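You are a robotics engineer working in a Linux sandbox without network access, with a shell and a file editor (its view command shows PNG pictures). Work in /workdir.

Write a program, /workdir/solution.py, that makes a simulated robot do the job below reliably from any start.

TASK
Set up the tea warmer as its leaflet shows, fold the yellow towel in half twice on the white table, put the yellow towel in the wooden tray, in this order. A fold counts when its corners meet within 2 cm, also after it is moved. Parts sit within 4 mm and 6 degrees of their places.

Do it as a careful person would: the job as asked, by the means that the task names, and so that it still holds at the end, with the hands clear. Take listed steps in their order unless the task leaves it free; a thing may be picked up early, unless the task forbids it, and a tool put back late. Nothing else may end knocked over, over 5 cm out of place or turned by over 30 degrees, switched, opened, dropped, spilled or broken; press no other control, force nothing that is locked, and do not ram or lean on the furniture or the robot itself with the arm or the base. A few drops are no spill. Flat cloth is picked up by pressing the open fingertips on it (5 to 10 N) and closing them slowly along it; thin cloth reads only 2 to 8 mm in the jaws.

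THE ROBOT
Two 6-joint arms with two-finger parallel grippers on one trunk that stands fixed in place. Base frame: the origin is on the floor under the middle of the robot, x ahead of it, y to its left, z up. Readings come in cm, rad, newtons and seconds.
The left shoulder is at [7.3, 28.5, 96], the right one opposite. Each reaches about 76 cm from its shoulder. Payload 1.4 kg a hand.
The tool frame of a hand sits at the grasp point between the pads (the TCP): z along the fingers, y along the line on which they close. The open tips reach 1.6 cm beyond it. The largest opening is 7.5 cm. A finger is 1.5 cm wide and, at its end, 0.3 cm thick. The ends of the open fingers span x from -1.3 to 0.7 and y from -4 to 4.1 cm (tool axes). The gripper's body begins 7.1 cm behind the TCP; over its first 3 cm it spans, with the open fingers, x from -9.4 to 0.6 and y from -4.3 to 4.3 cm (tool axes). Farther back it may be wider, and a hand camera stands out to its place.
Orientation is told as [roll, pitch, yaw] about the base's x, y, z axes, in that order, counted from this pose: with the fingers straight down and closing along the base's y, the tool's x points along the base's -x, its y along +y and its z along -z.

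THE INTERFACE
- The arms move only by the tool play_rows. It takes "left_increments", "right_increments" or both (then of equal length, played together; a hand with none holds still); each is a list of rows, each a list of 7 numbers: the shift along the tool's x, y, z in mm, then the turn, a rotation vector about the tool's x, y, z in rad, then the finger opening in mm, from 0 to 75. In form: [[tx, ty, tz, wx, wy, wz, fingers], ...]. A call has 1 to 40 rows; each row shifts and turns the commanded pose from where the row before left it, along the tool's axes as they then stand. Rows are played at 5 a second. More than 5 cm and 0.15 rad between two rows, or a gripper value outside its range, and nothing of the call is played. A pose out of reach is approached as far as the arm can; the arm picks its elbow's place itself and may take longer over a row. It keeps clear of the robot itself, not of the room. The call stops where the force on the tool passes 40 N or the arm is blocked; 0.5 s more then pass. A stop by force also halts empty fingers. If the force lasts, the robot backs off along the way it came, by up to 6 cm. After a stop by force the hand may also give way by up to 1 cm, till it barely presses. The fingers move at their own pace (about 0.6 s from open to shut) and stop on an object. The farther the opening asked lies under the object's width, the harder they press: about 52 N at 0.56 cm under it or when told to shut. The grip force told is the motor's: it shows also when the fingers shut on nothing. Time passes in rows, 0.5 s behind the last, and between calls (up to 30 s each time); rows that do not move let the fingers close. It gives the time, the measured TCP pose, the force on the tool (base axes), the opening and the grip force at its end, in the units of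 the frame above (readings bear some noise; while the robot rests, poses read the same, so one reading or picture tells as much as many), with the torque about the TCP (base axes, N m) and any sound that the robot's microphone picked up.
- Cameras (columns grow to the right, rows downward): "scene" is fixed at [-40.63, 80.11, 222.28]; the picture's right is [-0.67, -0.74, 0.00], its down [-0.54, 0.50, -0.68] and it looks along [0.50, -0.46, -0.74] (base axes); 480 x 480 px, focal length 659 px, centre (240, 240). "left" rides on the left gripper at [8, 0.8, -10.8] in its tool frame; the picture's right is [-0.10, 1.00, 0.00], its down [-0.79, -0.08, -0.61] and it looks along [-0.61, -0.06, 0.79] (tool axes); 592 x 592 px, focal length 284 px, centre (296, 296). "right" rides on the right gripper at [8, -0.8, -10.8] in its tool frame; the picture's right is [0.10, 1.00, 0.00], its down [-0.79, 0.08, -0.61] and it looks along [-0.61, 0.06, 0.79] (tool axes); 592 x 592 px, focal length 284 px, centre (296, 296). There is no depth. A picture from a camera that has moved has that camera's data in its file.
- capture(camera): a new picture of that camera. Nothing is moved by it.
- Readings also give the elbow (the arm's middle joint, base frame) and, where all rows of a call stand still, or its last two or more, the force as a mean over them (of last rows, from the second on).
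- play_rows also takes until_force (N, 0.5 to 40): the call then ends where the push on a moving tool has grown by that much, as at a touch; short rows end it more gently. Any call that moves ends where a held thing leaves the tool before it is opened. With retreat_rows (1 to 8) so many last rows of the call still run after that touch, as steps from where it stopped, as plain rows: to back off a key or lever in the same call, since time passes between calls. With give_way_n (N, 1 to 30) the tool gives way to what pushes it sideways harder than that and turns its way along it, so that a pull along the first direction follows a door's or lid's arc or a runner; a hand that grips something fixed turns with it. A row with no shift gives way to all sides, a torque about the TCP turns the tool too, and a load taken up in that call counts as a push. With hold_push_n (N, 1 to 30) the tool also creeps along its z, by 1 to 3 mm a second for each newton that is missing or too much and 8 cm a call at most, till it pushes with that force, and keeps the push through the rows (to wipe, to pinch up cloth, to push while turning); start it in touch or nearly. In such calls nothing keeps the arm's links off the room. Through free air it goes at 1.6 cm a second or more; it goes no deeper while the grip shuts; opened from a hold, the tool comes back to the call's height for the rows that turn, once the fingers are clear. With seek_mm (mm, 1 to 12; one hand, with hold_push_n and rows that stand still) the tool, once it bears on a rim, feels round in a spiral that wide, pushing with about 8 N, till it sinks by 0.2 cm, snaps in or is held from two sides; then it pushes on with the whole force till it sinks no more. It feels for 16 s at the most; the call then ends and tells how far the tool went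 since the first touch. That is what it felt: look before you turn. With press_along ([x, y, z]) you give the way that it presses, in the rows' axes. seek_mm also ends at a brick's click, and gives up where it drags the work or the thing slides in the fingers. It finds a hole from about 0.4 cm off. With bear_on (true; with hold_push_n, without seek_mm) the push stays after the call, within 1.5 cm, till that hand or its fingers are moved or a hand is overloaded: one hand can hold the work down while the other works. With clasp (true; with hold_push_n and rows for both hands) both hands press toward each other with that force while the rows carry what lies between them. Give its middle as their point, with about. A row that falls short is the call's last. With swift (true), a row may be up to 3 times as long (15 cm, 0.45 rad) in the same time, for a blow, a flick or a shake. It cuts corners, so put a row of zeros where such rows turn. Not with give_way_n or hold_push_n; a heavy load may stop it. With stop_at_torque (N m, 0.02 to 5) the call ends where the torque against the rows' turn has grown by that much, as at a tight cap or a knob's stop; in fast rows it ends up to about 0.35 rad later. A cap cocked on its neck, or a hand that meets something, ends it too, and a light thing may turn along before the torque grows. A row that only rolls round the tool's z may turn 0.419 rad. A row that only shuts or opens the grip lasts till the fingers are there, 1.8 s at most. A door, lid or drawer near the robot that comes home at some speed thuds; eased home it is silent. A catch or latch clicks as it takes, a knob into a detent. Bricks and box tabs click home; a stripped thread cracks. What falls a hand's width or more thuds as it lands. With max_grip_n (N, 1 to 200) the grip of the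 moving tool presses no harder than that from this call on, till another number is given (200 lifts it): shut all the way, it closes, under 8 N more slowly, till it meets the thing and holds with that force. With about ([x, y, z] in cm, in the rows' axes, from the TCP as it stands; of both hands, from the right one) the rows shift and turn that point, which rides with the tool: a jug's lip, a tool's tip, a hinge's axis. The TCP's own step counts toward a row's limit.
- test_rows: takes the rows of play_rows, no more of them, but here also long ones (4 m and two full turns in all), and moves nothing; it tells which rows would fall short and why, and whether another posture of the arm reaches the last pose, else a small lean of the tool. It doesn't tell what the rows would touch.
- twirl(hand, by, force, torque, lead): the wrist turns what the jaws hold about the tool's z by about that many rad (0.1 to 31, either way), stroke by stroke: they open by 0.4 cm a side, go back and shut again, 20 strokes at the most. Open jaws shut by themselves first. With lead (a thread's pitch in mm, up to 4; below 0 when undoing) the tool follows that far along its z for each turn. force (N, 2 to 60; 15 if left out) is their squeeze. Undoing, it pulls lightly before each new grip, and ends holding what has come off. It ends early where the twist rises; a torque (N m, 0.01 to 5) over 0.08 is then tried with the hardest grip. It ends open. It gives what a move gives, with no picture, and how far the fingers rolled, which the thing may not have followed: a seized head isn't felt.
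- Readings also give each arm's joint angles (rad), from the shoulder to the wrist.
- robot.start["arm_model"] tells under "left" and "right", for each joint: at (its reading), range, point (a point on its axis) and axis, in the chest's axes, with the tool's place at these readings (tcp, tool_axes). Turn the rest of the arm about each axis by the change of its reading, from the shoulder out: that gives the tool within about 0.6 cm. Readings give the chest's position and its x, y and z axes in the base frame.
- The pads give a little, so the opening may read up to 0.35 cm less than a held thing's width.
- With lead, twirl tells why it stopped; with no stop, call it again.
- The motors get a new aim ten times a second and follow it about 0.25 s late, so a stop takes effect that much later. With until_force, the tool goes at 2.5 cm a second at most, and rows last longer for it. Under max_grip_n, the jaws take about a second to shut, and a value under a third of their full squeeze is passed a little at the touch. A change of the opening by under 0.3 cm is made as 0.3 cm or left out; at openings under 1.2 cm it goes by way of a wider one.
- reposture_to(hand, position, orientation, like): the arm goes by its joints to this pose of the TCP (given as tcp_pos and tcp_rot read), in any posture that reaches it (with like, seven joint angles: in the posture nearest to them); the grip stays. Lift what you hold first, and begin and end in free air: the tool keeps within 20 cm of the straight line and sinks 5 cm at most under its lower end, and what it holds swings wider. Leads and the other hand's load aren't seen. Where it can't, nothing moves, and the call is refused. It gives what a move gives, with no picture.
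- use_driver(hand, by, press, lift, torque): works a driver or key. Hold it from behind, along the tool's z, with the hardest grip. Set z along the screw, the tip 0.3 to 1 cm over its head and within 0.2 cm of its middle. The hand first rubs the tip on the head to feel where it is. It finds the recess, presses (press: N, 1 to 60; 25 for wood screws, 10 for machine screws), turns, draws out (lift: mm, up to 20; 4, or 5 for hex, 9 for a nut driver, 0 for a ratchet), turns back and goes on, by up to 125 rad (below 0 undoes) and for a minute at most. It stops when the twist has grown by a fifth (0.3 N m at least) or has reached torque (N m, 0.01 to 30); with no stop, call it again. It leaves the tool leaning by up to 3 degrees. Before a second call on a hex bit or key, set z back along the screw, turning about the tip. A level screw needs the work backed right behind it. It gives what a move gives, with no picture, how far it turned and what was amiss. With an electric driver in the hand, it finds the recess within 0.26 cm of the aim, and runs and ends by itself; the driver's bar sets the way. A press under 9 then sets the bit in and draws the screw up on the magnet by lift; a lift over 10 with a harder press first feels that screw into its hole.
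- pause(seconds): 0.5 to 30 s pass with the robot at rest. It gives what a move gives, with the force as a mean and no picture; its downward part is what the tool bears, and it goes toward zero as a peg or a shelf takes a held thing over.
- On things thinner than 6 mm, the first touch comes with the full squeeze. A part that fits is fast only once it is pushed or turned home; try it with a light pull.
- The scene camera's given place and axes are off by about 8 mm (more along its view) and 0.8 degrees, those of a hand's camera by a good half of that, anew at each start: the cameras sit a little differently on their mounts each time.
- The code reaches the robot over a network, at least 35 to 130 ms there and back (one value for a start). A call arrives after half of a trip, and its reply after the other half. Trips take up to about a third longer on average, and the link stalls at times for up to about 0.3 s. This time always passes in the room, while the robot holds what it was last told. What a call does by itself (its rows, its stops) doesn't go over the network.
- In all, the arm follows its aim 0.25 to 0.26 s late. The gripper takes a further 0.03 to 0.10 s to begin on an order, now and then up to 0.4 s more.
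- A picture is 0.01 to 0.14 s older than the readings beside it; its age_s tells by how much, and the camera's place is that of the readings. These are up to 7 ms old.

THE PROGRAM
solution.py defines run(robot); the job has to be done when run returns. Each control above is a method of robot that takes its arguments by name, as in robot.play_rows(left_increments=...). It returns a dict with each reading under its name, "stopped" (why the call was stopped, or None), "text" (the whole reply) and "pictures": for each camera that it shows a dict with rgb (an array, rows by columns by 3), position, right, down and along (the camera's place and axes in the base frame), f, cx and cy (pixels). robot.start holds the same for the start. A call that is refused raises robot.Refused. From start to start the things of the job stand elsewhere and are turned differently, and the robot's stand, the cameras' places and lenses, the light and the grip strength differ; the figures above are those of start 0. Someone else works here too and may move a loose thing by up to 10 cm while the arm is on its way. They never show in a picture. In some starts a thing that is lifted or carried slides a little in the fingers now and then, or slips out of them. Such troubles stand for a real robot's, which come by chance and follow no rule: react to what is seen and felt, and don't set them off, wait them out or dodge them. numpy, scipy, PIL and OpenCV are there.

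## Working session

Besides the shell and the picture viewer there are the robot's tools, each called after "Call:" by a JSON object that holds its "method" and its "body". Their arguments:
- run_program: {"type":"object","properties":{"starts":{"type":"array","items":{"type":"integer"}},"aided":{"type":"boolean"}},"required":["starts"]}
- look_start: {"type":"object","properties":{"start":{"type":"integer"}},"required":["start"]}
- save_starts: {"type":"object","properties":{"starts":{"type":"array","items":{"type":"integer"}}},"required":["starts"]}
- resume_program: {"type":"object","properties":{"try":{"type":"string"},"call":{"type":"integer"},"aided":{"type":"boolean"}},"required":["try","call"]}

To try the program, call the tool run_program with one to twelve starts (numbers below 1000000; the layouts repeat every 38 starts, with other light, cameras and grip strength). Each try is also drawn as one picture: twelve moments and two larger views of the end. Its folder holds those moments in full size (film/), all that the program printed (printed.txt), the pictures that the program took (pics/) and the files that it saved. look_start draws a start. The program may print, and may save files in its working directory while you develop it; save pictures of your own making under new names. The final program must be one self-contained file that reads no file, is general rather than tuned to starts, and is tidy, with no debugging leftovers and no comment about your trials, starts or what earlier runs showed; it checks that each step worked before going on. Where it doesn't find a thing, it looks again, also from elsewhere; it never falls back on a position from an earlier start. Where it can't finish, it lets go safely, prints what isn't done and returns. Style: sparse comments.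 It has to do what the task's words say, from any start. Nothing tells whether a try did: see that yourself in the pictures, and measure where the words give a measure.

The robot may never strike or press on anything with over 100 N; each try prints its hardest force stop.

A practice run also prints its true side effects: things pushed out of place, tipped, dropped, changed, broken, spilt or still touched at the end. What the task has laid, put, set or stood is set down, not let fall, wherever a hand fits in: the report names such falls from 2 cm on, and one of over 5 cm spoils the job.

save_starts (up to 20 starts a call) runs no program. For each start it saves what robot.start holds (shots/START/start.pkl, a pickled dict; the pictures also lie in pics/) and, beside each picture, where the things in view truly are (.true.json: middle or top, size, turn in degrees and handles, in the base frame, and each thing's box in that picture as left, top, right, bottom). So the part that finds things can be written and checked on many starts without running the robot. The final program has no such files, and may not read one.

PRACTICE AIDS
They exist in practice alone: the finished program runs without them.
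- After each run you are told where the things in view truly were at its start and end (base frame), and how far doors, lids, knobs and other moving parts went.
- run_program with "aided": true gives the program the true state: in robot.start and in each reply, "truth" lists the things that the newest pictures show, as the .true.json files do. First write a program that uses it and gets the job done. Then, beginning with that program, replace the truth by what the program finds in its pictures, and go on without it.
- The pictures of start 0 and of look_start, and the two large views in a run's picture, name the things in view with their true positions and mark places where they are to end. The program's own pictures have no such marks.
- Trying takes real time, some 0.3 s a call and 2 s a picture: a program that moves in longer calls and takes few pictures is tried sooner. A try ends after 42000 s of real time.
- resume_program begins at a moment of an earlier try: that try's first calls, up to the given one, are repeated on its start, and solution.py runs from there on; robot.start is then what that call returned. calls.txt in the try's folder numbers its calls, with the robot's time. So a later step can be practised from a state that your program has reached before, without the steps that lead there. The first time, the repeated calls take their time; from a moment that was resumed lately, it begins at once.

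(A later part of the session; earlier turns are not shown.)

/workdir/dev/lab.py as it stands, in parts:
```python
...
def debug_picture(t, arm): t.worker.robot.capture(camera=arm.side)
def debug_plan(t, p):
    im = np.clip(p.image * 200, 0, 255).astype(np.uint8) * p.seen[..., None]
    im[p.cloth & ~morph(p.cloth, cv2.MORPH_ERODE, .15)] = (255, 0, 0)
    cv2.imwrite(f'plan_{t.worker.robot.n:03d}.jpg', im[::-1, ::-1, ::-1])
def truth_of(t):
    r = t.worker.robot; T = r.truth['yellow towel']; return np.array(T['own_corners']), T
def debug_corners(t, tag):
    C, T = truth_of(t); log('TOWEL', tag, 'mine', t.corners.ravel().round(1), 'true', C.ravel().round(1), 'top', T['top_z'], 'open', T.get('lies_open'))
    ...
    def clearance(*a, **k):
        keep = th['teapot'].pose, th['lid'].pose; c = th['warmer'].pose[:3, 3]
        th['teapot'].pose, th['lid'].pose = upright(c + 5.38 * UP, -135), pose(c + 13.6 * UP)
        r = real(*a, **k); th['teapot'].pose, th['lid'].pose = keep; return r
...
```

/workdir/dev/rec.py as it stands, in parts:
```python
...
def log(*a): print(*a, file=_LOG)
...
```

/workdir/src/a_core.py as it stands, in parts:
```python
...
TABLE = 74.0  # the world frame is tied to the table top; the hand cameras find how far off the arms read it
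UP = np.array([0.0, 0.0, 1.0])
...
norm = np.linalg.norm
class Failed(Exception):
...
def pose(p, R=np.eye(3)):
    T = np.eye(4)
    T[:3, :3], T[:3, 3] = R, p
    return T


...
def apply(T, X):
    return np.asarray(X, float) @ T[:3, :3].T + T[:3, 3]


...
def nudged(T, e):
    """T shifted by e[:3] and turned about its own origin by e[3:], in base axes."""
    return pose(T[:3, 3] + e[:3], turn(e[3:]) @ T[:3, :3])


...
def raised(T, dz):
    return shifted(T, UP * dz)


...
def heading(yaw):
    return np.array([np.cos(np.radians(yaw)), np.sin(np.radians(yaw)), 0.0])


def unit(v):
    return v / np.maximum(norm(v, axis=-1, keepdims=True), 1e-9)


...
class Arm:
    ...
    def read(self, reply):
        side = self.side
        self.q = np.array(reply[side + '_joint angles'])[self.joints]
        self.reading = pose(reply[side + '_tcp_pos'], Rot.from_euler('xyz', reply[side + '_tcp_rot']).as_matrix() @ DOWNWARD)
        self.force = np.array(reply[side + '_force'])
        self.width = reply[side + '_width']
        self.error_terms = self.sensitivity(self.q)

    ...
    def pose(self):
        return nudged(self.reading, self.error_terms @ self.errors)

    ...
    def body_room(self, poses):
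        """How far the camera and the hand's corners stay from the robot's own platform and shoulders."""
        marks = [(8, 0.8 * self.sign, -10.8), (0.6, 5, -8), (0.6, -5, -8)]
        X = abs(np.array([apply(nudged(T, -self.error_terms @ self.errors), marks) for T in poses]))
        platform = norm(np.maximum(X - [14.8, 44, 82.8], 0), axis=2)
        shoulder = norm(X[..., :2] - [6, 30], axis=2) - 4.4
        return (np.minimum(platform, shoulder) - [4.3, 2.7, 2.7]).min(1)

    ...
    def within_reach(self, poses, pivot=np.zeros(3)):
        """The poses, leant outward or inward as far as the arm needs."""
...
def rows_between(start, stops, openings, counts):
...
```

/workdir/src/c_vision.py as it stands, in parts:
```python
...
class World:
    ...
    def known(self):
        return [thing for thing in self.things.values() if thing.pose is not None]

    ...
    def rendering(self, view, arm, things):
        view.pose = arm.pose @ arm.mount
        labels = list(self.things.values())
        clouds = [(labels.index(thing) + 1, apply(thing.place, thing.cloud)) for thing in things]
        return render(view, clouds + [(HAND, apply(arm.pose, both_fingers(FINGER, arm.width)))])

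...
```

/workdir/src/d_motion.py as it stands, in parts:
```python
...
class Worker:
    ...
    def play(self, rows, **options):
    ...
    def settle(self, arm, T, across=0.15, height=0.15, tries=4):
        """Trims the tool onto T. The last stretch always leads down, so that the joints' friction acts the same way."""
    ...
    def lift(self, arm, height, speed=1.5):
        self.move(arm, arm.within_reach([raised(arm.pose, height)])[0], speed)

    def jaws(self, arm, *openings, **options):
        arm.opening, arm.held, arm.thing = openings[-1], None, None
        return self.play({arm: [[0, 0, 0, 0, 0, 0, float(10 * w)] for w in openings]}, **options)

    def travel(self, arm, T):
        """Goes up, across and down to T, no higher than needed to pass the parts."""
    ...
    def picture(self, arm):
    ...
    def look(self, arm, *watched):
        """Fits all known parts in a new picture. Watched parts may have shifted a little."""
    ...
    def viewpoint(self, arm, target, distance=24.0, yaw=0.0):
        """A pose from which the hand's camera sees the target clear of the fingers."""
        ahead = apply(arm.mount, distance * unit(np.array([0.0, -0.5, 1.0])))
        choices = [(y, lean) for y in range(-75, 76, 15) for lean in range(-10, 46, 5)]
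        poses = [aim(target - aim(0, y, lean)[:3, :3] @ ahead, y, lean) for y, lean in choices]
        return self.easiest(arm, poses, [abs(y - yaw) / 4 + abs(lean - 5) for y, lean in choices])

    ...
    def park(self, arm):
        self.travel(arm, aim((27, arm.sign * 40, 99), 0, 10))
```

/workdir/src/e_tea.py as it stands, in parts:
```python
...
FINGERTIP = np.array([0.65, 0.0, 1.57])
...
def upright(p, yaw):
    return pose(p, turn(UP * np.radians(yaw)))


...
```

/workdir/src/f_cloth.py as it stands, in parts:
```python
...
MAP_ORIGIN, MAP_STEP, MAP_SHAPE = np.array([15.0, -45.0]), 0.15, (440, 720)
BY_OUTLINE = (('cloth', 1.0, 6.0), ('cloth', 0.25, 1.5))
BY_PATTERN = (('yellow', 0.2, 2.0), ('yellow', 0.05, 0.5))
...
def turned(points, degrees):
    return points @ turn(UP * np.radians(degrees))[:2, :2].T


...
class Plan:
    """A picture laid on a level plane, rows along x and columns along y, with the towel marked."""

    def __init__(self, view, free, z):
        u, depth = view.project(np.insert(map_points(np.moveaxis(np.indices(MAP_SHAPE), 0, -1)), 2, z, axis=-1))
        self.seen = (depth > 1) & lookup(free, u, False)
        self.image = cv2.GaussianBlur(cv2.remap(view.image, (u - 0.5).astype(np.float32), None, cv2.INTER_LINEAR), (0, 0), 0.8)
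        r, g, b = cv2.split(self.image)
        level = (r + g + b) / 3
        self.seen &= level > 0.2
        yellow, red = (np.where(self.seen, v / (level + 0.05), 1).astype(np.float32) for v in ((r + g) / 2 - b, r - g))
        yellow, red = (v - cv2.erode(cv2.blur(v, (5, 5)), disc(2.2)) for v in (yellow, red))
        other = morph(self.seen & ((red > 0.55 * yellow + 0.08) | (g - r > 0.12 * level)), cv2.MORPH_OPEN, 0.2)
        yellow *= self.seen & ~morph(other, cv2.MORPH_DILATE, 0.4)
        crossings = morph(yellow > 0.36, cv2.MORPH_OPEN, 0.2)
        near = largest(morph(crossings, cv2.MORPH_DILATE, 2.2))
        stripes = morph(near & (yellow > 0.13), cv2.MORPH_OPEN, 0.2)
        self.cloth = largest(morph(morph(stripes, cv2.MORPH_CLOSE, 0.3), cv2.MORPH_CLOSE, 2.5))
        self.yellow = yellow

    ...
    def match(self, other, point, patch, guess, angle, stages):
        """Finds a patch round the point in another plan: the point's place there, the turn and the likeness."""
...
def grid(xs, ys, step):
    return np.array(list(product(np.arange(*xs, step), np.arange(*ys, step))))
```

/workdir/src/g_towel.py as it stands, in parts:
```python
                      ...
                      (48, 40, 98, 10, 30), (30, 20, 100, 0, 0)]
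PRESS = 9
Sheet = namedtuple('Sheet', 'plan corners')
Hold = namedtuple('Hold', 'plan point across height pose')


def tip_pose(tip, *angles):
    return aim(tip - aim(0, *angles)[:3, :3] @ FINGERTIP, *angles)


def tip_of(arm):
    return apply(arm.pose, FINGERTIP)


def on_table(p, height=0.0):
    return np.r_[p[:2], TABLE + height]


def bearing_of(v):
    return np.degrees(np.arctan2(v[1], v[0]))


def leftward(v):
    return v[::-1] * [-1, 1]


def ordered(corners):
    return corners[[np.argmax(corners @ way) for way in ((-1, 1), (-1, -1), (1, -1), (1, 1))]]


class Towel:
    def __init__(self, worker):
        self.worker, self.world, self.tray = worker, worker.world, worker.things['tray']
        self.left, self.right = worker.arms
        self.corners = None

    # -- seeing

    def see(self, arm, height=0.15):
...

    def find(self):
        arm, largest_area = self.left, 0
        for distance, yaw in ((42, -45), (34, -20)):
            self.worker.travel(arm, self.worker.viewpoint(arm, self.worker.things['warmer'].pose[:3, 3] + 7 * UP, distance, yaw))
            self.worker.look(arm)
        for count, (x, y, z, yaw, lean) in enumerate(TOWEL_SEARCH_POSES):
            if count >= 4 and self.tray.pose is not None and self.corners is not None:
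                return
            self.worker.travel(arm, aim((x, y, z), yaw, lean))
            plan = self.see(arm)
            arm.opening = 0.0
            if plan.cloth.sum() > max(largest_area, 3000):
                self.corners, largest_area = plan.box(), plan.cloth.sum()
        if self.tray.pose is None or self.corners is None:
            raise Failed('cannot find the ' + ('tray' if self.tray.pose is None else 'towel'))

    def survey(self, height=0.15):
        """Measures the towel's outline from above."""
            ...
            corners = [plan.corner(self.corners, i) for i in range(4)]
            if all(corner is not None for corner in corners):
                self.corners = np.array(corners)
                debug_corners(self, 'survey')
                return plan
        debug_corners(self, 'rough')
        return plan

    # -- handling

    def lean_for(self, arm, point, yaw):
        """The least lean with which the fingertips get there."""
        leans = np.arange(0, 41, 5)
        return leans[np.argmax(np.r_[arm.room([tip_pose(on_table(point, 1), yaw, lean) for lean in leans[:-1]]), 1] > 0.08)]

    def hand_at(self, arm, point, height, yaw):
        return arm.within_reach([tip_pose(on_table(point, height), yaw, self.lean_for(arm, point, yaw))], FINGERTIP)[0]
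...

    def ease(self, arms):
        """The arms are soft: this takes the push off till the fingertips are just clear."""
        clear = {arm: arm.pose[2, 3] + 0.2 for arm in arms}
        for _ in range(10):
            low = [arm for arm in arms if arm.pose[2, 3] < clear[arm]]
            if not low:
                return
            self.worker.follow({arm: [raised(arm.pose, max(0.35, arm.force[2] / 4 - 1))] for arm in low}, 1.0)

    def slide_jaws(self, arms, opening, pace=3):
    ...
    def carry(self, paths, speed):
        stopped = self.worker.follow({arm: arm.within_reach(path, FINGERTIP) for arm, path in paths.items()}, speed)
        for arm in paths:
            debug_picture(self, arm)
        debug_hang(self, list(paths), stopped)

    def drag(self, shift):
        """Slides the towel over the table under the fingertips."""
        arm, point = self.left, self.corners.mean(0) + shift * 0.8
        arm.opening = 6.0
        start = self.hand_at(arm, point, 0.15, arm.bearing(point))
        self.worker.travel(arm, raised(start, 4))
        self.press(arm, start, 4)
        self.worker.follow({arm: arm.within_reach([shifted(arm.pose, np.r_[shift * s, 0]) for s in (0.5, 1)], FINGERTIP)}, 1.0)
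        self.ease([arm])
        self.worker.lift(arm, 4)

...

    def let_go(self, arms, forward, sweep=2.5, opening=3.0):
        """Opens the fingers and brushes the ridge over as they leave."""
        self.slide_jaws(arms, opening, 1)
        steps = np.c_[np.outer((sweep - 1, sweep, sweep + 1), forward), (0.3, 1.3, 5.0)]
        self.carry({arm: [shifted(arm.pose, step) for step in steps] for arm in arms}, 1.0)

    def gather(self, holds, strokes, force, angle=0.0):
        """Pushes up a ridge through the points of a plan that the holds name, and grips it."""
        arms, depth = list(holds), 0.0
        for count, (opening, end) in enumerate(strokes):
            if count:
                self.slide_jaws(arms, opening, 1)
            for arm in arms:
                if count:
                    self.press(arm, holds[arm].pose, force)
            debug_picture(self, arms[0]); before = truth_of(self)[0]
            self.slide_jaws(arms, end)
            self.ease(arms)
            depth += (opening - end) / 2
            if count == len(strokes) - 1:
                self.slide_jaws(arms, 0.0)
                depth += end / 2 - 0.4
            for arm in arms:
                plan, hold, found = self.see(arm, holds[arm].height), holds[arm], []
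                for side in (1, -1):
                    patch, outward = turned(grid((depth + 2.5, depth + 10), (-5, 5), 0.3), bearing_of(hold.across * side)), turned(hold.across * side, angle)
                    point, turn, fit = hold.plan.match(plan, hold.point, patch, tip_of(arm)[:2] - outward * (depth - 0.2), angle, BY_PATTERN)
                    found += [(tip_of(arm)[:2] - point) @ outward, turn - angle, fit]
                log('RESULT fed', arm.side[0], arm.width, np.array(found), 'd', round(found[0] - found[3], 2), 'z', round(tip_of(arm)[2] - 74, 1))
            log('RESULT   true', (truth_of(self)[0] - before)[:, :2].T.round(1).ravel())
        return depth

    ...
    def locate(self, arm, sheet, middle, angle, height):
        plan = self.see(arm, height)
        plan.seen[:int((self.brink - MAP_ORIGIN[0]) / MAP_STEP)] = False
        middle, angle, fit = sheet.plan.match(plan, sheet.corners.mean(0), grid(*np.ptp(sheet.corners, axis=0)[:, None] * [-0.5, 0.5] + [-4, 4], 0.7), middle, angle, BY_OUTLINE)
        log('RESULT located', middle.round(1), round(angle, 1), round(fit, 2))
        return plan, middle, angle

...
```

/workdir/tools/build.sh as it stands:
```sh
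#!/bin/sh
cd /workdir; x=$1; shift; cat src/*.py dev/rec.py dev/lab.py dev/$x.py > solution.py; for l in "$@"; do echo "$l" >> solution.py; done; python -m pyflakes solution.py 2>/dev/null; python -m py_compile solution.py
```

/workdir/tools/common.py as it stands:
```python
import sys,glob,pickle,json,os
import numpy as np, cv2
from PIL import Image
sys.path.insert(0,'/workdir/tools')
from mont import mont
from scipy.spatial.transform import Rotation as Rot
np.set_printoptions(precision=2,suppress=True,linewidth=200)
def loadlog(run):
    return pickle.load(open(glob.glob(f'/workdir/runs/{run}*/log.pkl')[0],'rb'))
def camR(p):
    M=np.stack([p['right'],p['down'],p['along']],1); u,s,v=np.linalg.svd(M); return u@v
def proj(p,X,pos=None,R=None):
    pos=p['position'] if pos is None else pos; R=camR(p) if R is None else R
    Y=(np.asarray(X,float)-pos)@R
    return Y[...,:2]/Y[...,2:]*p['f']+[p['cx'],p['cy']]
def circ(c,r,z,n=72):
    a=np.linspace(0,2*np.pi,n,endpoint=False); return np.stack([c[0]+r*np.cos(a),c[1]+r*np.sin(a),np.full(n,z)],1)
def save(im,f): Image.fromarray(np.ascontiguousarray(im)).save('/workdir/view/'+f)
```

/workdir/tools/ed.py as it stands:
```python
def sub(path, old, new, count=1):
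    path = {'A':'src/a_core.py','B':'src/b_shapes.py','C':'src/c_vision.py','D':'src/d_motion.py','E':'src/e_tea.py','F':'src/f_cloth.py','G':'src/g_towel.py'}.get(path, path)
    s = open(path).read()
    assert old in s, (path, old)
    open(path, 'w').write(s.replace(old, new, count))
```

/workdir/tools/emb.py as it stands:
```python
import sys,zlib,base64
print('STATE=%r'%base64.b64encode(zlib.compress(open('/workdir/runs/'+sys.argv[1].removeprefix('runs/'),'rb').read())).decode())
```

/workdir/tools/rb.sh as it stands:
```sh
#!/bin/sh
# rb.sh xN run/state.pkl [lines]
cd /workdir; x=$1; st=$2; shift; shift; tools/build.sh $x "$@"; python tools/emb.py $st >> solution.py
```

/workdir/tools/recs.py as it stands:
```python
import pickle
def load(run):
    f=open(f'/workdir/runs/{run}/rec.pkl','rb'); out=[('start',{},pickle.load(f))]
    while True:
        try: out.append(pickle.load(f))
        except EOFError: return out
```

```bash
cd /workdir && cat > dev/g6.py <<'EOF'
exec(open('/workdir/tools/dv.py').read())
import pickle
class R: pass
r=R(); r.start=pickle.load(open('/workdir/shots/2/start.pkl','rb'))
w=Worker(r); th=w.things; t=Towel(w)
for tx,ty in [(41.5,-7.1),(41.5,7.9),(46.5,-7.1),(46.5,7.9),(51.5,-7.1),(51.5,2.9),(51.5,12.9),(56.5,-7.1),(56.5,-2.1),(56.5,12.9)]:
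    c=np.array([tx+2.5,ty-27.4,74.]); th['warmer'].pose=pose(c); th['tray'].pose=pose([tx-2,ty+29.5,74])
    th['teapot'].pose, th['lid'].pose = upright(c + 5.38 * UP, -135), pose(c + 13.6 * UP)
    arms=w.arms; fw=np.array([1.,0]); res=[]
    for dx in (-6,-8,-10,-12,-14):
      for dy in (-3,0,3,6):
        for lean in (32,):
            P={a:tip_pose(on_table([tx+dx,ty+dy+a.sign*5.5],.3),-90*a.sign,lean) for a in arms}
            room=min(a.room([T]).min() for a,T in P.items()); cl=w.world.clearance(list(P.values()),4.8).min()
            out=[]
            for a,T in P.items():
                start=T@pose(FINGERTIP); L=16.2; end=np.array([tx-15,start[1,3]]); top=end+fw*1.1*L
                steps=[(start[:2,3],.6*L,10),(start[:2,3],L+4,20),(top,L+4,30)]+[(top-fw*1.1*L*np.sin(x),1.2+(L-.5)*np.cos(x),30) for x in np.radians((0,20,40,55,70,90))]
                Q=[nudged(start,np.r_[on_table(p,h)-start[:3,3],np.cross(UP,[-1,0,0])*np.radians(tl)])@pose(-FINGERTIP) for p,h,tl in steps]
                out.append((w.world.clearance(Q,0).min(),a.room(Q).min(),a.body_room(Q).min()))
            out=np.min(out,0)
            if room>.06 and cl>.8: res.append(f'({dx},{dy}) r{room:.2f} c{cl:.1f} |{out[0]:.1f},{out[1]:.2f},{out[2]:.1f}')
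    print(tx,ty,len(res),'  '.join(res[:5]))
EOF
python dev/g6.py
```

```text
41.5 -7.1 19 (-6,0) r0.72 c0.9 |1.8,0.04,0.6  (-6,3) r0.74 c2.3 |1.8,0.14,0.6  (-6,6) r0.77 c2.9 |1.8,0.23,0.6  (-8,-3) r0.71 c1.8 |2.1,-1.00,0.6  (-8,0) r0.73 c0.9 |1.8,0.04,0.6
41.5 7.9 19 (-6,0) r0.72 c0.9 |1.8,0.02,0.6  (-6,3) r0.70 c2.3 |1.8,-1.00,0.6  (-6,6) r0.69 c2.9 |1.8,-1.00,0.6  (-8,-3) r0.75 c1.8 |2.1,0.11,0.6  (-8,0) r0.72 c0.9 |1.8,0.02,0.6
46.5 -7.1 19 (-6,0) r0.71 c0.9 |1.8,0.20,5.6  (-6,3) r0.73 c2.3 |1.8,0.27,5.6  (-6,6) r0.75 c2.9 |1.8,0.36,5.6  (-8,-3) r0.70 c1.8 |2.1,0.14,5.6  (-8,0) r0.72 c0.9 |1.8,0.20,5.6
46.5 7.9 19 (-6,0) r0.71 c0.9 |1.8,0.18,5.6  (-6,3) r0.69 c2.3 |1.8,0.13,5.6  (-6,6) r0.67 c2.9 |1.8,0.09,5.6  (-8,-3) r0.73 c1.8 |2.1,0.25,5.6  (-8,0) r0.71 c0.9 |1.8,0.18,5.6
51.5 -7.1 19 (-6,0) r0.70 c0.9 |1.8,0.37,10.6  (-6,3) r0.72 c2.3 |1.8,0.44,10.6  (-6,6) r0.73 c2.9 |1.8,0.51,10.6  (-8,-3) r0.69 c1.8 |2.1,0.33,10.6  (-8,0) r0.71 c0.9 |1.8,0.37,10.6
51.5 2.9 19 (-6,0) r0.72 c0.9 |1.8,0.47,10.6  (-6,3) r0.71 c2.3 |1.8,0.40,10.6  (-6,6) r0.70 c2.9 |1.8,0.34,10.6  (-8,-3) r0.74 c1.8 |2.1,0.54,10.6  (-8,0) r0.73 c0.9 |1.8,0.47,10.6
51.5 12.9 19 (-6,0) r0.67 c0.9 |1.8,0.30,10.6  (-6,3) r0.58 c2.3 |1.8,0.28,10.6  (-6,6) r0.50 c2.9 |1.8,0.17,10.6  (-8,-3) r0.70 c1.8 |2.1,0.33,10.6  (-8,0) r0.68 c0.9 |1.8,0.30,10.6
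56.5 -7.1 19 (-6,0) r0.70 c0.9 |1.8,0.57,15.6  (-6,3) r0.71 c2.3 |1.8,0.62,15.6  (-6,6) r0.72 c2.9 |1.8,0.69,15.6  (-8,-3) r0.69 c1.8 |2.1,0.49,15.6  (-8,0) r0.70 c0.9 |1.8,0.57,15.6
56.5 -2.1 19 (-6,0) r0.72 c0.9 |1.8,0.66,15.6  (-6,3) r0.72 c2.3 |1.8,0.69,15.6  (-6,6) r0.71 c2.9 |1.8,0.63,15.6  (-8,-3) r0.71 c1.8 |2.1,0.60,15.6  (-8,0) r0.72 c0.9 |1.8,0.66,15.6
56.5 12.9 16 (-6,0) r0.44 c0.9 |1.8,0.13,15.6  (-8,-3) r0.69 c1.8 |2.1,0.51,15.6  (-8,0) r0.66 c0.9 |1.8,0.13,15.6  (-8,3) r0.43 c2.3 |1.8,-1.00,15.6  (-10,-3) r0.69 c2.3 |2.1,0.51,15.6
```

```bash
cd /workdir && python - <<'EOF'
p='src/g_towel.py'; s=open(p).read()
head=s[:s.index('PRESS = 9')]
helpers=s[s.index('def tip_pose'):s.index('class Towel:')]
new=head+'''PRESS = 9
WIDE, NARROW = 4.8, 2.4  # the stroke of the jaws that pushes up a ridge


'''+helpers+'''class Sheet:
    """The towel as it was surveyed, and where it lies now."""

    def __init__(self, plan, corners, height):
        self.plan, self.height = plan, height
        self.origin = self.middle = corners.mean(0)
        self.outline, self.angle = corners - self.origin, 0.0

    def place(self, offsets):
        return self.middle + turned(offsets, self.angle)

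    def follow(self, plan):
        patch = grid(*np.ptp(self.outline, axis=0)[:, None] * [-0.5, 0.5] + [-4, 4], 0.7)
        middle, angle, likeness = self.plan.match(plan, self.origin, patch, self.middle, self.angle, BY_OUTLINE)
        log('RESULT located', middle.round(1), round(angle, 1), round(likeness, 2))
        if likeness > 0.75:
            self.middle, self.angle = middle, angle
        return likeness > 0.75


class Towel:
    def __init__(self, worker):
        self.worker, self.world, self.tray = worker, worker.world, worker.things['tray']
        self.left, self.right = worker.arms
        self.corners = self.sheet = None
        self.brink = MAP_ORIGIN[0]  # nearer than this, cloth may hang over the table's edge
        self.roll = {arm: 0.0 for arm in worker.arms}

    # -- seeing

    def plan(self, arm, view, height):
        hiding = [thing for thing in self.world.known() if thing.colour != 'white']
        plan = Plan(view, self.world.rendering(view, arm, hiding)[1] == 0, TABLE + height, self.brink)
        debug_plan(self, plan)
        return plan

    def see(self, arm, height=0.15):
        view = self.worker.look(arm)
        if arm is self.left and (self.tray.pose is None or self.tray in view.lost and view.sizes[self.tray] > 60):
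            self.world.find(view, arm, self.tray, (25, 0), (78, 68))
        return self.plan(arm, view, height)

'''+s[s.index('    def find(self)'):s.index('    # -- handling')]+'''    def locate(self):
        arm, sheet = self.left, self.sheet
        arm.opening = 0.0
        for distance, yaw in ((32, -45), (38, -20), (38, -70)):
            self.worker.travel(arm, self.worker.viewpoint(arm, on_table(sheet.middle + [2, 0]), distance, yaw))
            if sheet.follow(self.see(arm, sheet.height)):
                return
        raise Failed('lost sight of the towel')

    # -- handling

    def lean_for(self, arm, point, yaw, least=0):
        """The least lean with which the fingertips get there."""
        leans = least + np.arange(0, 41 - least, 5)
        return leans[np.argmax(np.r_[arm.room([tip_pose(on_table(point, 1), yaw, lean) for lean in leans[:-1]]), 1] > 0.08)]

    def hand_at(self, arm, point, height, yaw, least=0, roll=0.0):
        return arm.within_reach([tip_pose(on_table(point, height), yaw, self.lean_for(arm, point, yaw, least), roll)], FINGERTIP)[0]

    def press(self, arm, at, force=PRESS):
        worker, options = self.worker, dict(hold_push_n=force, press_along=(-at[2, :3]).tolist())
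        worker.move(arm, raised(at, 2.2), 2.5)
        worker.settle(arm, raised(at, 0.9), 0.15, 0.4, 3)
        worker.jaws(arm, *[arm.opening] * 10, **options)
        slopes = [arm.pose[2, 1]]
        for _ in range(2):  # the push rolls the soft wrist, and one fingertip would not bear
            slope = arm.pose[2, 1] - np.radians(self.roll[arm])
            if abs(slope) > 0.004:
                level = nudged(arm.reading @ pose(FINGERTIP), np.r_[0, 0, 0, np.cross(UP, arm.pose[:3, 1]) * slope]) @ pose(-FINGERTIP)
                worker.play({arm: rows_between(arm.reading, [level] * 2, [arm.opening] * 2, [2, 3])}, **options)
                slopes.append(arm.pose[2, 1])
        log('   press', arm.side, self.worker.robot.n, (tip_of(arm) - apply(at, FINGERTIP)).round(1), 'slope', np.degrees(slopes).round(1), arm.force[2])

'''+s[s.index('    def ease('):s.index('    def drag(')]+'''    def slide(self, goal, angle):
        """Slides and turns the towel on the table under the fingertips."""
        worker, arm, sheet = self.worker, self.left, self.sheet
        for _ in range(6):
            shift, swing = goal - sheet.middle, np.clip(angle - sheet.angle, -50, 50)
            if norm(shift) < 2 and abs(swing) < 7:
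                return
            point, arm.opening = sheet.middle + shift * (0.8 if abs(swing) < 10 else 0), 7.0
            yaw = arm.bearing(point) - swing / 2
            lean = max(self.lean_for(arm, point, yaw), self.lean_for(arm, point + shift, yaw + swing))
            start = self.hand_at(arm, point, sheet.height, yaw, lean)
            worker.travel(arm, raised(start, 4))
            self.press(arm, start, 4 + abs(swing) / 10)
            tip, move = arm.pose @ pose(FINGERTIP), np.r_[shift * 1.1, 0, 0, 0, np.radians(swing)]
            worker.follow({arm: arm.within_reach([nudged(tip, move * s) @ pose(-FINGERTIP) for s in (0.25, 0.5, 0.75, 1)], FINGERTIP)}, 1.0)
            debug_picture(self, arm)
            worker.lift(arm, 6)
            sheet.middle, sheet.angle = sheet.middle + shift, sheet.angle + swing * 0.8
            self.locate()

    def lay(self, arms, way, length, end, tilt=35, trail=1.2, stretch=0.0):
        """Lifts the held ridge till the cloth hangs from it, and trails it down so that the hands' middle ends at that place."""
        axis, starts = np.cross(UP, np.r_[way, 0]), {arm: arm.pose @ pose(FINGERTIP) for arm in arms}
        here = np.mean([T[:2, 3] for T in starts.values()], axis=0)

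        def hand(arm, point, height, tilt):
            shift = point - here + stretch * unit(starts[arm][:2, 3] - here)
            return nudged(starts[arm], np.r_[shift, height, axis * np.radians(tilt)]) @ pose(-FINGERTIP)

        top = end - way * trail * length
        steps = [(here, 0.6 * length, 0), (here, length + 4, 0), (top, length + 4, 0)]
        self.carry({arm: [hand(arm, *step) for step in steps] for arm in arms}, 1.8)
        steps = [(top + way * trail * length * np.sin(a), 1.0 + (length - 0.5) * np.cos(a), tilt * np.sin(a))
                 for a in np.radians((0, 20, 40, 55, 70, 90))]
        self.carry({arm: [hand(arm, *step) for step in steps] for arm in arms}, 1.0)

'''+s[s.index('    def let_go('):s.index('    def gather(')]+'''    def press_on(self, arm, offset, bearing, lean, force):
        """Presses the open fingertips on either side of a point of the sheet."""
        worker, sheet, arm.opening = self.worker, self.sheet, WIDE
        aside = 3 * unit(offset) * (lean > 0)
        worker.travel(arm, self.hand_at(arm, sheet.place(offset + aside), 9, bearing + sheet.angle, lean / 2))
        plan = self.see(arm, sheet.height)
        sheet.follow(plan)
        patch = turned(grid((-3, 7), (-9, 9), 0.4), bearing)
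        point, angle, likeness = sheet.plan.match(plan, sheet.origin + offset, patch, sheet.place(offset), sheet.angle, BY_PATTERN)
        log('RESULT match', point - sheet.place(offset), round(angle - sheet.angle, 1), round(likeness, 2))
        at = self.hand_at(arm, point, sheet.height, bearing + sheet.angle, lean)
        if lean:
            worker.move(arm, raised(at, 6))
        self.press(arm, at, force)

    def glance(self, arm):
        return self.plan(arm, self.worker.picture(arm), self.sheet.height), tip_of(arm)[:2]

    def fed(self, arm, before, point):
        """How much cloth has come in since an earlier glance, under the finger along the tool's y and under the other."""
        plan, tip = self.glance(arm)
        amounts = []
        for outward in np.outer((1, -1), unit(arm.pose[:2, 1])):
            place, a, f = before.match(plan, point, turned(grid((3.5, 10), (-4, 4), 0.3), bearing_of(outward)), tip, 0, BY_PATTERN)
            amounts.append((tip - place) @ outward); log('      fed', a, f)
        return np.array(amounts)

    def gather(self, offsets, bearing, lean, force):
        """Pushes up a ridge between two points of the sheet, and grips it at both."""
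        arms = amiss = list(offsets)
        before, gain, last = {}, {arm: 1.2 for arm in arms}, {arm: 0 for arm in arms}
        for _ in range(6):
            for arm in amiss:
                self.press_on(arm, offsets[arm], bearing - 90 * arm.sign, lean, force)
                before[arm] = self.glance(arm)
            start = truth_of(self)[0]
            self.slide_jaws(arms, NARROW)
            fed = {arm: self.fed(arm, *before[arm]) for arm in arms}
            log('RESULT fed', *fed.values(), 'true', (truth_of(self)[0] - start)[:, :2].T.round(1).ravel())
            amiss = [arm for arm in arms if abs(fed[arm][0] - fed[arm][1]) > 0.7]
            if not amiss:
                self.ease(arms)
                self.slide_jaws(arms, 0.0)
                log('RESULT held', [arm.width for arm in arms])
                return
            self.slide_jaws(arms, WIDE)
            for arm in amiss:
                slip = (fed[arm][0] - fed[arm][1]) / (WIDE - NARROW)
                gain[arm] *= 0.6 if slip * last[arm] < 0 else 1
                self.roll[arm], last[arm] = self.roll[arm] + gain[arm] * slip * (fed[arm].sum() < 2), slip
                self.worker.lift(arm, 6)
        raise Failed('cannot gather the towel')

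    def fold(self, angle, height, insets=(2.0, 2.0), force=PRESS, tilt=35, stretch=0.4, sweep=1.5, lean=32):
        """Both hands gather a ridge across the middle, lift it and lay the hanging towel down toward the robot."""
        worker, arms = self.worker, self.worker.arms
        sheet = self.sheet = Sheet(self.survey(height), self.corners, height)
        self.brink = self.corners[:2, 0].min() - 4
        C = turned(ordered(turned(sheet.outline, angle)), -angle)
        side, half = (C[0] + C[3]) / 2, norm(C[3] + C[2] - C[1] - C[0]) / 4
        offsets = {arm: arm.sign * (side - inset * unit(side)) for arm, inset in zip(arms, insets)}
        bearing, lean = bearing_of(side) - 90, lean * (norm(side) < 12)
        for pull in np.arange(0, 9.5, 0.5):
            goal = sheet.middle - [pull, -0.3]
            poses = [self.hand_at(arm, goal + turned(offsets[arm], angle), z, bearing + angle - 90 * arm.sign, lean) for arm in arms for z in (0, 5)]
            if self.world.clearance(poses, 5.0).min() > 1.3 and min(-T[2, 2] for T in poses) > 0.88 - lean / 300:
                break
        self.slide(goal, angle)
        debug_corners(self, 'slid')
        self.gather(offsets, bearing, lean, force)
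        forward, here = heading(bearing + sheet.angle)[:2], np.mean([tip_of(arm)[:2] for arm in arms], axis=0)
        end = here + forward * (self.brink + 6.5 - here[0]) / forward[0]
        self.lay(arms, -forward, half - 2, end, tilt, stretch=stretch)
        self.let_go(arms, -forward, sweep, 2.0)
        self.corners = end + np.array([(0, 1), (0, -1), (1, -1), (1, 1)]) * [half, norm(side)] @ np.array([forward, leftward(forward)]) - 2 * forward
        worker.park(self.right)

    def first_fold(self, **k):
        self.fold(0, 0.15, **k)

    def second_fold(self, **k):
        self.fold(-90, 0.3, **{'stretch': 0.2, 'tilt': 30, **k})
'''
open(p,'w').write(new)
import sys; sys.path.insert(0,'tools')
from ed import sub
sub('F','def __init__(self, view, free, z):','def __init__(self, view, free, z, brink):')
sub('F','        self.seen &= level > 0.2\n','        self.seen &= level > 0.2\n        self.seen[:int((brink - MAP_ORIGIN[0]) / MAP_STEP)] = False\n')
sub('G','    def hand_at(self, arm, point, height, yaw, least=0, roll=0.0):','    def hand_at(self, arm, point, height, yaw, least=0):')
sub('G','self.lean_for(arm, point, yaw, least), roll)]','self.lean_for(arm, point, yaw, least))]')
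sub('G','        leans = least + np.arange(0, 41 - least, 5)\n        return leans[np.argmax(np.r_[arm.room([tip_pose(on_table(point, 1), yaw, lean) for lean in leans[:-1]]), 1] > 0.08)]',
'        leans = np.arange(least, 41, 4)\n        room = arm.room([tip_pose(on_table(point, 1), yaw, lean) for lean in leans])\n        return leans[np.argmax(np.r_[room[:-1], 1] > 0.08)]')
EOF
tools/rb.sh x13 041_start2/state1.pkl "V=(None,dict())"
```

```text
(no output)
```

Call:
{"method": "resume_program", "body": {"try": "041_start2", "call": 78, "aided": true}}

```text
start 2: the program ran to its end; ended at 285 s after 85 calls; force stops 0; side effects: none; picture: runs/044_start2/film.png
truly, at the start (base frame, cm): green tea warmer middle [54.0, -24.5, 76.5], turned -45.0 degrees; tealight middle [42.3, -26.7, 74.8], turned -85.0 degrees; cross grate middle [37.0, -39.5, 74.6], turned -41.0 degrees; green teapot middle [51.7, -51.4, 78.4], turned -172.0 degrees; ginger piece middle [34.2, -28.8, 74.8], turned -87.0 degrees; steel infuser middle [51.6, -36.6, 77.0], turned -94.0 degrees; blooming tea ball middle [39.9, -19.5, 76.0], turned -99.0 degrees; green teapot lid middle [35.8, -56.7, 75.9], turned -76.0 degrees; yellow towel middle [51.5, 2.9, 74.1], its own corners [[35.4, 21.2, 74.2], [36.6, -15.0, 74.3], [66.7, -14.9, 74.1], [65.5, 21.4, 74.1]], 100% lying open; white table top [56.5, -8.0, 74.0], turned -90.0 degrees; towel tray top [52.9, 33.0, 74.5], turned -1.0 degrees; little dish middle [39.9, -19.5, 74.6], turned -99.0 degrees; gingerbread roof middle [31.5, -80.5, 75.2], turned 0.0 degrees; lower tree half middle [45.5, -76.1, 78.7], turned -90.0 degrees; gingerbread fence middle [40.5, -80.5, 76.9], turned -90.0 degrees; wooden tray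 middle [52.9, 33.0, 75.2], turned -1.0 degrees
truly, at the end (base frame, cm): green tea warmer middle [54.0, -24.5, 76.5], turned -45.0 degrees; tealight middle [42.3, -26.7, 74.8], turned -85.0 degrees; cross grate middle [37.0, -39.5, 74.6], turned -41.0 degrees; green teapot middle [51.7, -51.4, 78.4], turned -172.0 degrees; ginger piece middle [34.2, -28.8, 74.8], turned -87.0 degrees; steel infuser middle [51.6, -36.6, 77.0], turned -94.0 degrees; blooming tea ball middle [39.9, -19.5, 76.0], turned -99.0 degrees; green teapot lid middle [35.8, -56.7, 75.9], turned -76.0 degrees; yellow towel middle [45.6, 5.8, 75.1], its own corners [[55.0, 10.3, 74.1], [50.1, 7.2, 74.3], [52.3, -1.1, 74.1], [54.5, -4.8, 74.1]], 33% lying open; white table top [56.5, -8.0, 74.0], turned -90.0 degrees; towel tray top [52.9, 33.0, 74.5], turned -1.0 degrees; little dish middle [39.9, -19.5, 74.6], turned -99.0 degrees; wooden tray middle [52.9, 33.0, 75.2], turned -1.0 degrees
```

```bash
cd /workdir && grep "RESULT\|Error\|hang\|press\|TOWEL\| fed" runs/044_start2/dev.txt | grep -v "^  #" | cut -c1-200; python tools/pm.py 6 266 0,0,592,420 044_start2:80-170
```

```text
RESULT variant (None, {})
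TOWEL survey mine [ 38.2  18.9  37.2 -17.5  51.9 -17.3  52.6  19.4] true [ 51.3  20.4  74.1  51.3 -15.5  74.1  51.4 -16.5  74.2  51.2  19.4  74.3] top 75.5 open 0.54
   press left 88 [ 0.4 -0.3 -0. ] slope [-0.6 -0.3 -0. ] 8.6
RESULT located [45.   1.9] -35.5 0.94
   press left 99 [ 0.1 -0.1 -0.1] slope [-0.2] 7.0
RESULT located [45.   1.2] -74.0 0.93
   press left 110 [-0.2 -0.2  0.2] slope [-0.1] 4.4
RESULT located [44.7  1.7] -85.3 0.95
TOWEL slid mine [ 38.2  18.9  37.2 -17.5  51.9 -17.3  52.6  19.4] true [63.2 -3.6 74.1 29.  -7.2 72.8 28.4 -7.2 72.5 61.3 -4.3 74.2] top 75.9 open 0.49
RESULT located [44.7  1.4] -85.3 0.94
RESULT match [-0.05  0.1 ] 0.0 0.83
   press left 124 [ 0.6 -0.8 -0.2] slope [0.4 0.4 0.2] 9.4
RESULT located [44.7  1.4] -88.3 0.89
RESULT match [-0.1  0.6] -3.0 0.86
   press right 135 [ 0.2  1.  -0.1] slope [ 0.4  0.4 -0.1] 9.7
      fed -5.0 0.906535531673171
      fed 6.0 0.9020044550087087
      fed -2.5 0.9314560200454826
      fed 2.0 0.886491329338795
RESULT fed [0.83 0.99] [0.89 1.08] true [ 0.3  0.4  0.1 -0.5  0.1  0.9  1.  -0.4]
RESULT held [0.19, 0.19]
   hang 149 [58.7  2.8 20.3] [0.19, 0.19]  [-2.8  7.4  0.1 -4.6  4.   0.5 -2.1 -3.   2.6  0.1 -4.   2.7]
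   hang 152 [40.3  1.8  1.6] [0.19, 0.19]  [14.7  8.5  0.1  9.8  5.4  0.4 12.1 -2.9  0.1 14.2 -6.6  0.1]
   hang 156 [37.7  1.6  6.3] [1.97, 1.97]  [17.3  8.7  0.1 12.4  5.6  0.3 14.6 -2.7  0.1 16.8 -6.4  0.1]
TOWEL rough mine [36.5 15.7 38.1 -6.9 57.9 -5.5 56.3 17.1] true [55.  10.3 74.1 50.1  7.2 74.3 52.3 -1.1 74.1 54.5 -4.8 74.1] top 77.5 open 0.33
RESULT fold2 # 163 0-3 [ 0.5 15.1  0. ] 1-2 [-2.2  8.3  0.2] 0-1 [ 4.9  3.1 -0.2] 3-2 [ 2.2 -3.7  0. ] max 15.1 top 77.5 open 0.33
```

View /workdir/view/m.png

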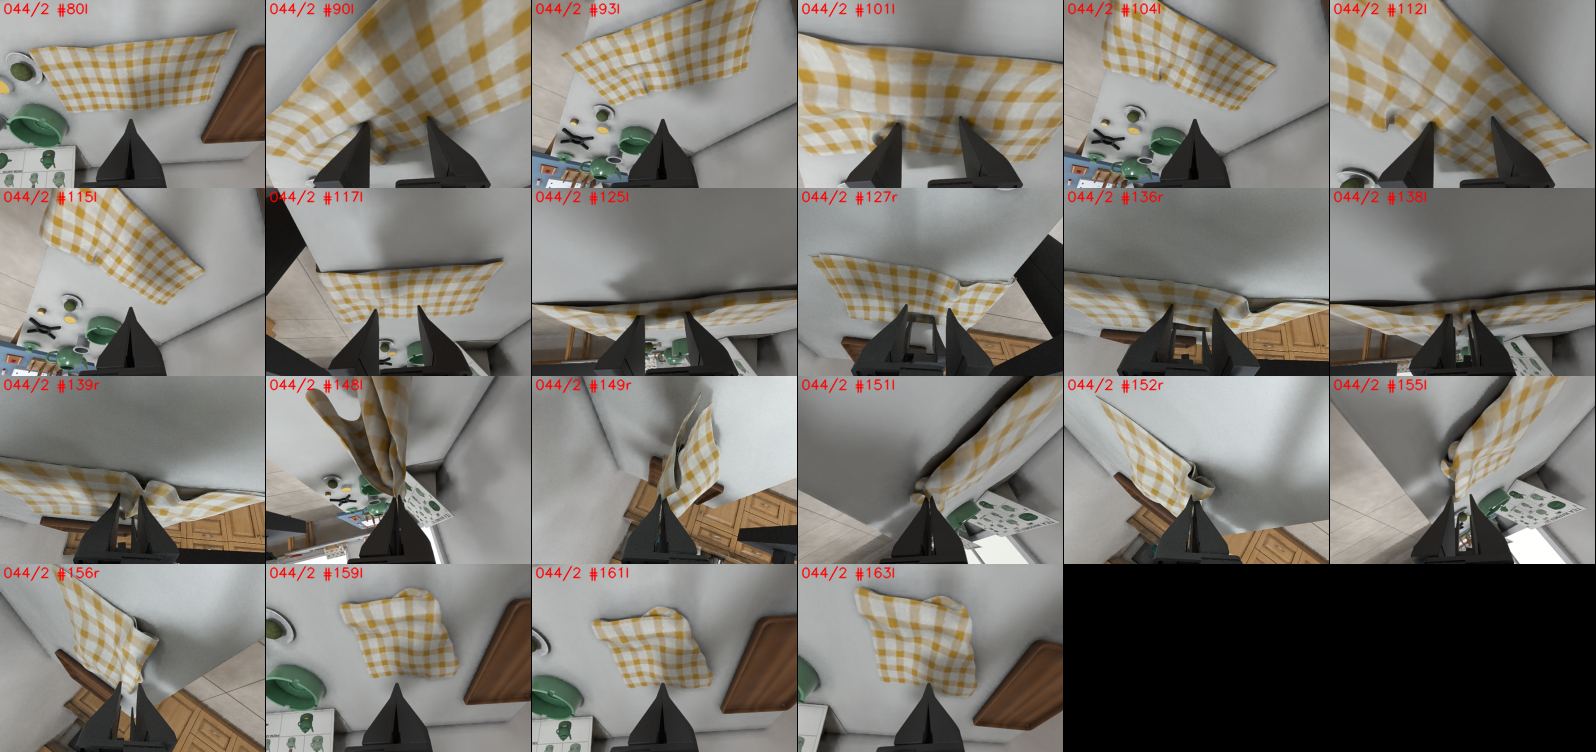

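```bash
cd /workdir && python tools/pm.py 3 520 216,180,416,330 044_start2:136,139,149 043_start2:128,131,134
```

```text
(no output)
```

View /workdir/view/m.png

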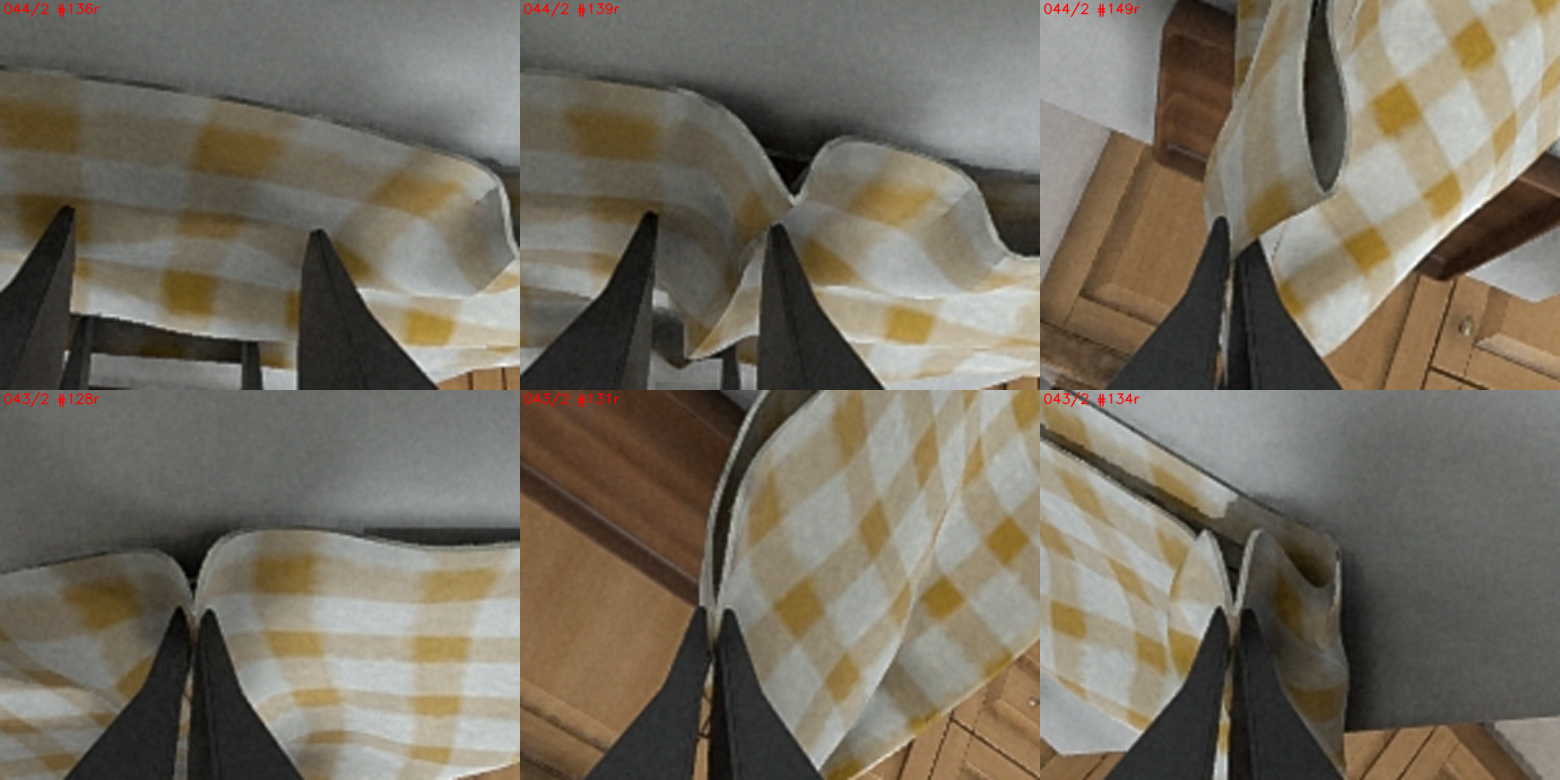

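```bash
cd /workdir && cp src/g_towel.py dev/g_towel_044.txt; grep -n -i -B1 -A8 "tray" src/b_shapes.py | sed -n 1,60p; sed -n '/^FINGER/,$p' src/b_shapes.py; python tools/pm.py 2 700 380,20,592,260 041_start2:102,100
```

```text
49-
50:def tray_wall(yaw, distance, half):
51-    points, normals = traced([(-0.6, 0), (0, 0), (0, 2.5), (-0.6, 2.5), (-0.6, 0.5)])
52-    along = np.arange(-half, half, GRAIN)[:, None, None] * heading(yaw + 90) + distance * heading(yaw)
53-    points, normals = (v[:, :1] * heading(yaw) + v[:, 1:] * UP for v in (points, normals))
54-    return points + along, normals + 0 * along
55-
56-
57-def ring(r, z, channel):
58-    """A mark is rows of point, tangent, outward direction and the colour channel that is higher inside."""
--
115-
116:    def tray_corners(X, margin):
117-        return (abs(X[:, :2]) > np.array([13.5, 10.5]) - 6 * margin).all(1)
118-
119-    quarters = [(heading(yaw), heading(yaw + 90)) for yaw in (0, 90, 180, 270)]
120-    rim = ring(5.59, 5.0, DARK)
121-    notch_sides = [stroke(u * 5.68 + v * s * 0.52 + 5 * UP, u * 6.04 + v * s * 0.52 + 5 * UP, v * s, EITHER)
122-                   for u, v in quarters for s in (1, -1)]
123-    ball = [(1.6 * np.sin(a), 1.6 * (1 - np.cos(a))) for a in np.linspace(0, np.pi, 17)]
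124-    things = [
--
146-              [ring(2.53, 6, DARK), ring(3.19, 6, EITHER)]),
147:        Thing('tray', 'brown', [tray_wall(yaw, *sizes) for yaw, sizes in zip((0, 90, 180, 270), [(13.5, 10.5), (10.5, 13.5)] * 2)],
148:              [(block((-13, -10, 0.5), (13, 10, 0.5), 0.15), None)], (), 180, tray_corners),
149-        Thing('dish', 'white', [], [lathe([(0, 0), (1.8, 0), (3.0, 1.1), (1.5, 0.4), (0, 0.4)])]),
150-    ]
151-    return {thing.name: thing for thing in things}
152-
153-
154-# One finger, in the tool frame: x, distance outward from the gripping face, z.
155-FINGER_OUTLINE = np.array([[0.74, 2.38, -5.2], [0.69, 0.76, -1.2], [0.68, 0.28, 1.55], [0.59, 0.01, 1.52],
156-                           [-0.7, -0.02, 1.26], [-4.86, 0.22, -3.5]])
FINGER_OUTLINE = np.array([[0.74, 2.38, -5.2], [0.69, 0.76, -1.2], [0.68, 0.28, 1.55], [0.59, 0.01, 1.52],
                           [-0.7, -0.02, 1.26], [-4.86, 0.22, -3.5]])


def finger_cloud(step):
    rows = []
    for z in np.arange(1.55, -7.2, -step):
        far = np.interp(z, [-7.2, -3.5, 1.26, 1.55], [-8.0, -4.86, -0.7, 0.55])
        thick = np.interp(z, [-7.2, -5.2, -1.2, 1.55], [2.8, 2.38, 0.76, 0.28])
        for x in np.linspace(0.7, far, int((0.7 - far) / step) + 2):
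            rows += [(x, t, z) for t in np.linspace(0, thick, int(thick / step) + 2)]
    return np.array(rows)


def block(low, high, step=0.8):
    axes = [np.linspace(a, b, int((b - a) / step) + 2) for a, b in zip(low, high)]
    grid = np.stack(np.meshgrid(*axes), -1).reshape(-1, 3)
    return grid[(np.isclose(grid, low) | np.isclose(grid, high)).any(1)]


FINGER, COARSE_FINGER = finger_cloud(0.15), finger_cloud(0.5)
HAND_BODY = np.vstack([block((-9.4, -4.6, -10.5), (0.6, 4.6, -7.1), 1.2), block((0.6, -2.6, -14.5), (10.6, 2.6, -9.0), 1.2)])


def both_fingers(finger, opening):
    return np.vstack([(finger + [0, opening / 2, 0]) * [1, s, 1] for s in (1, -1)])
```

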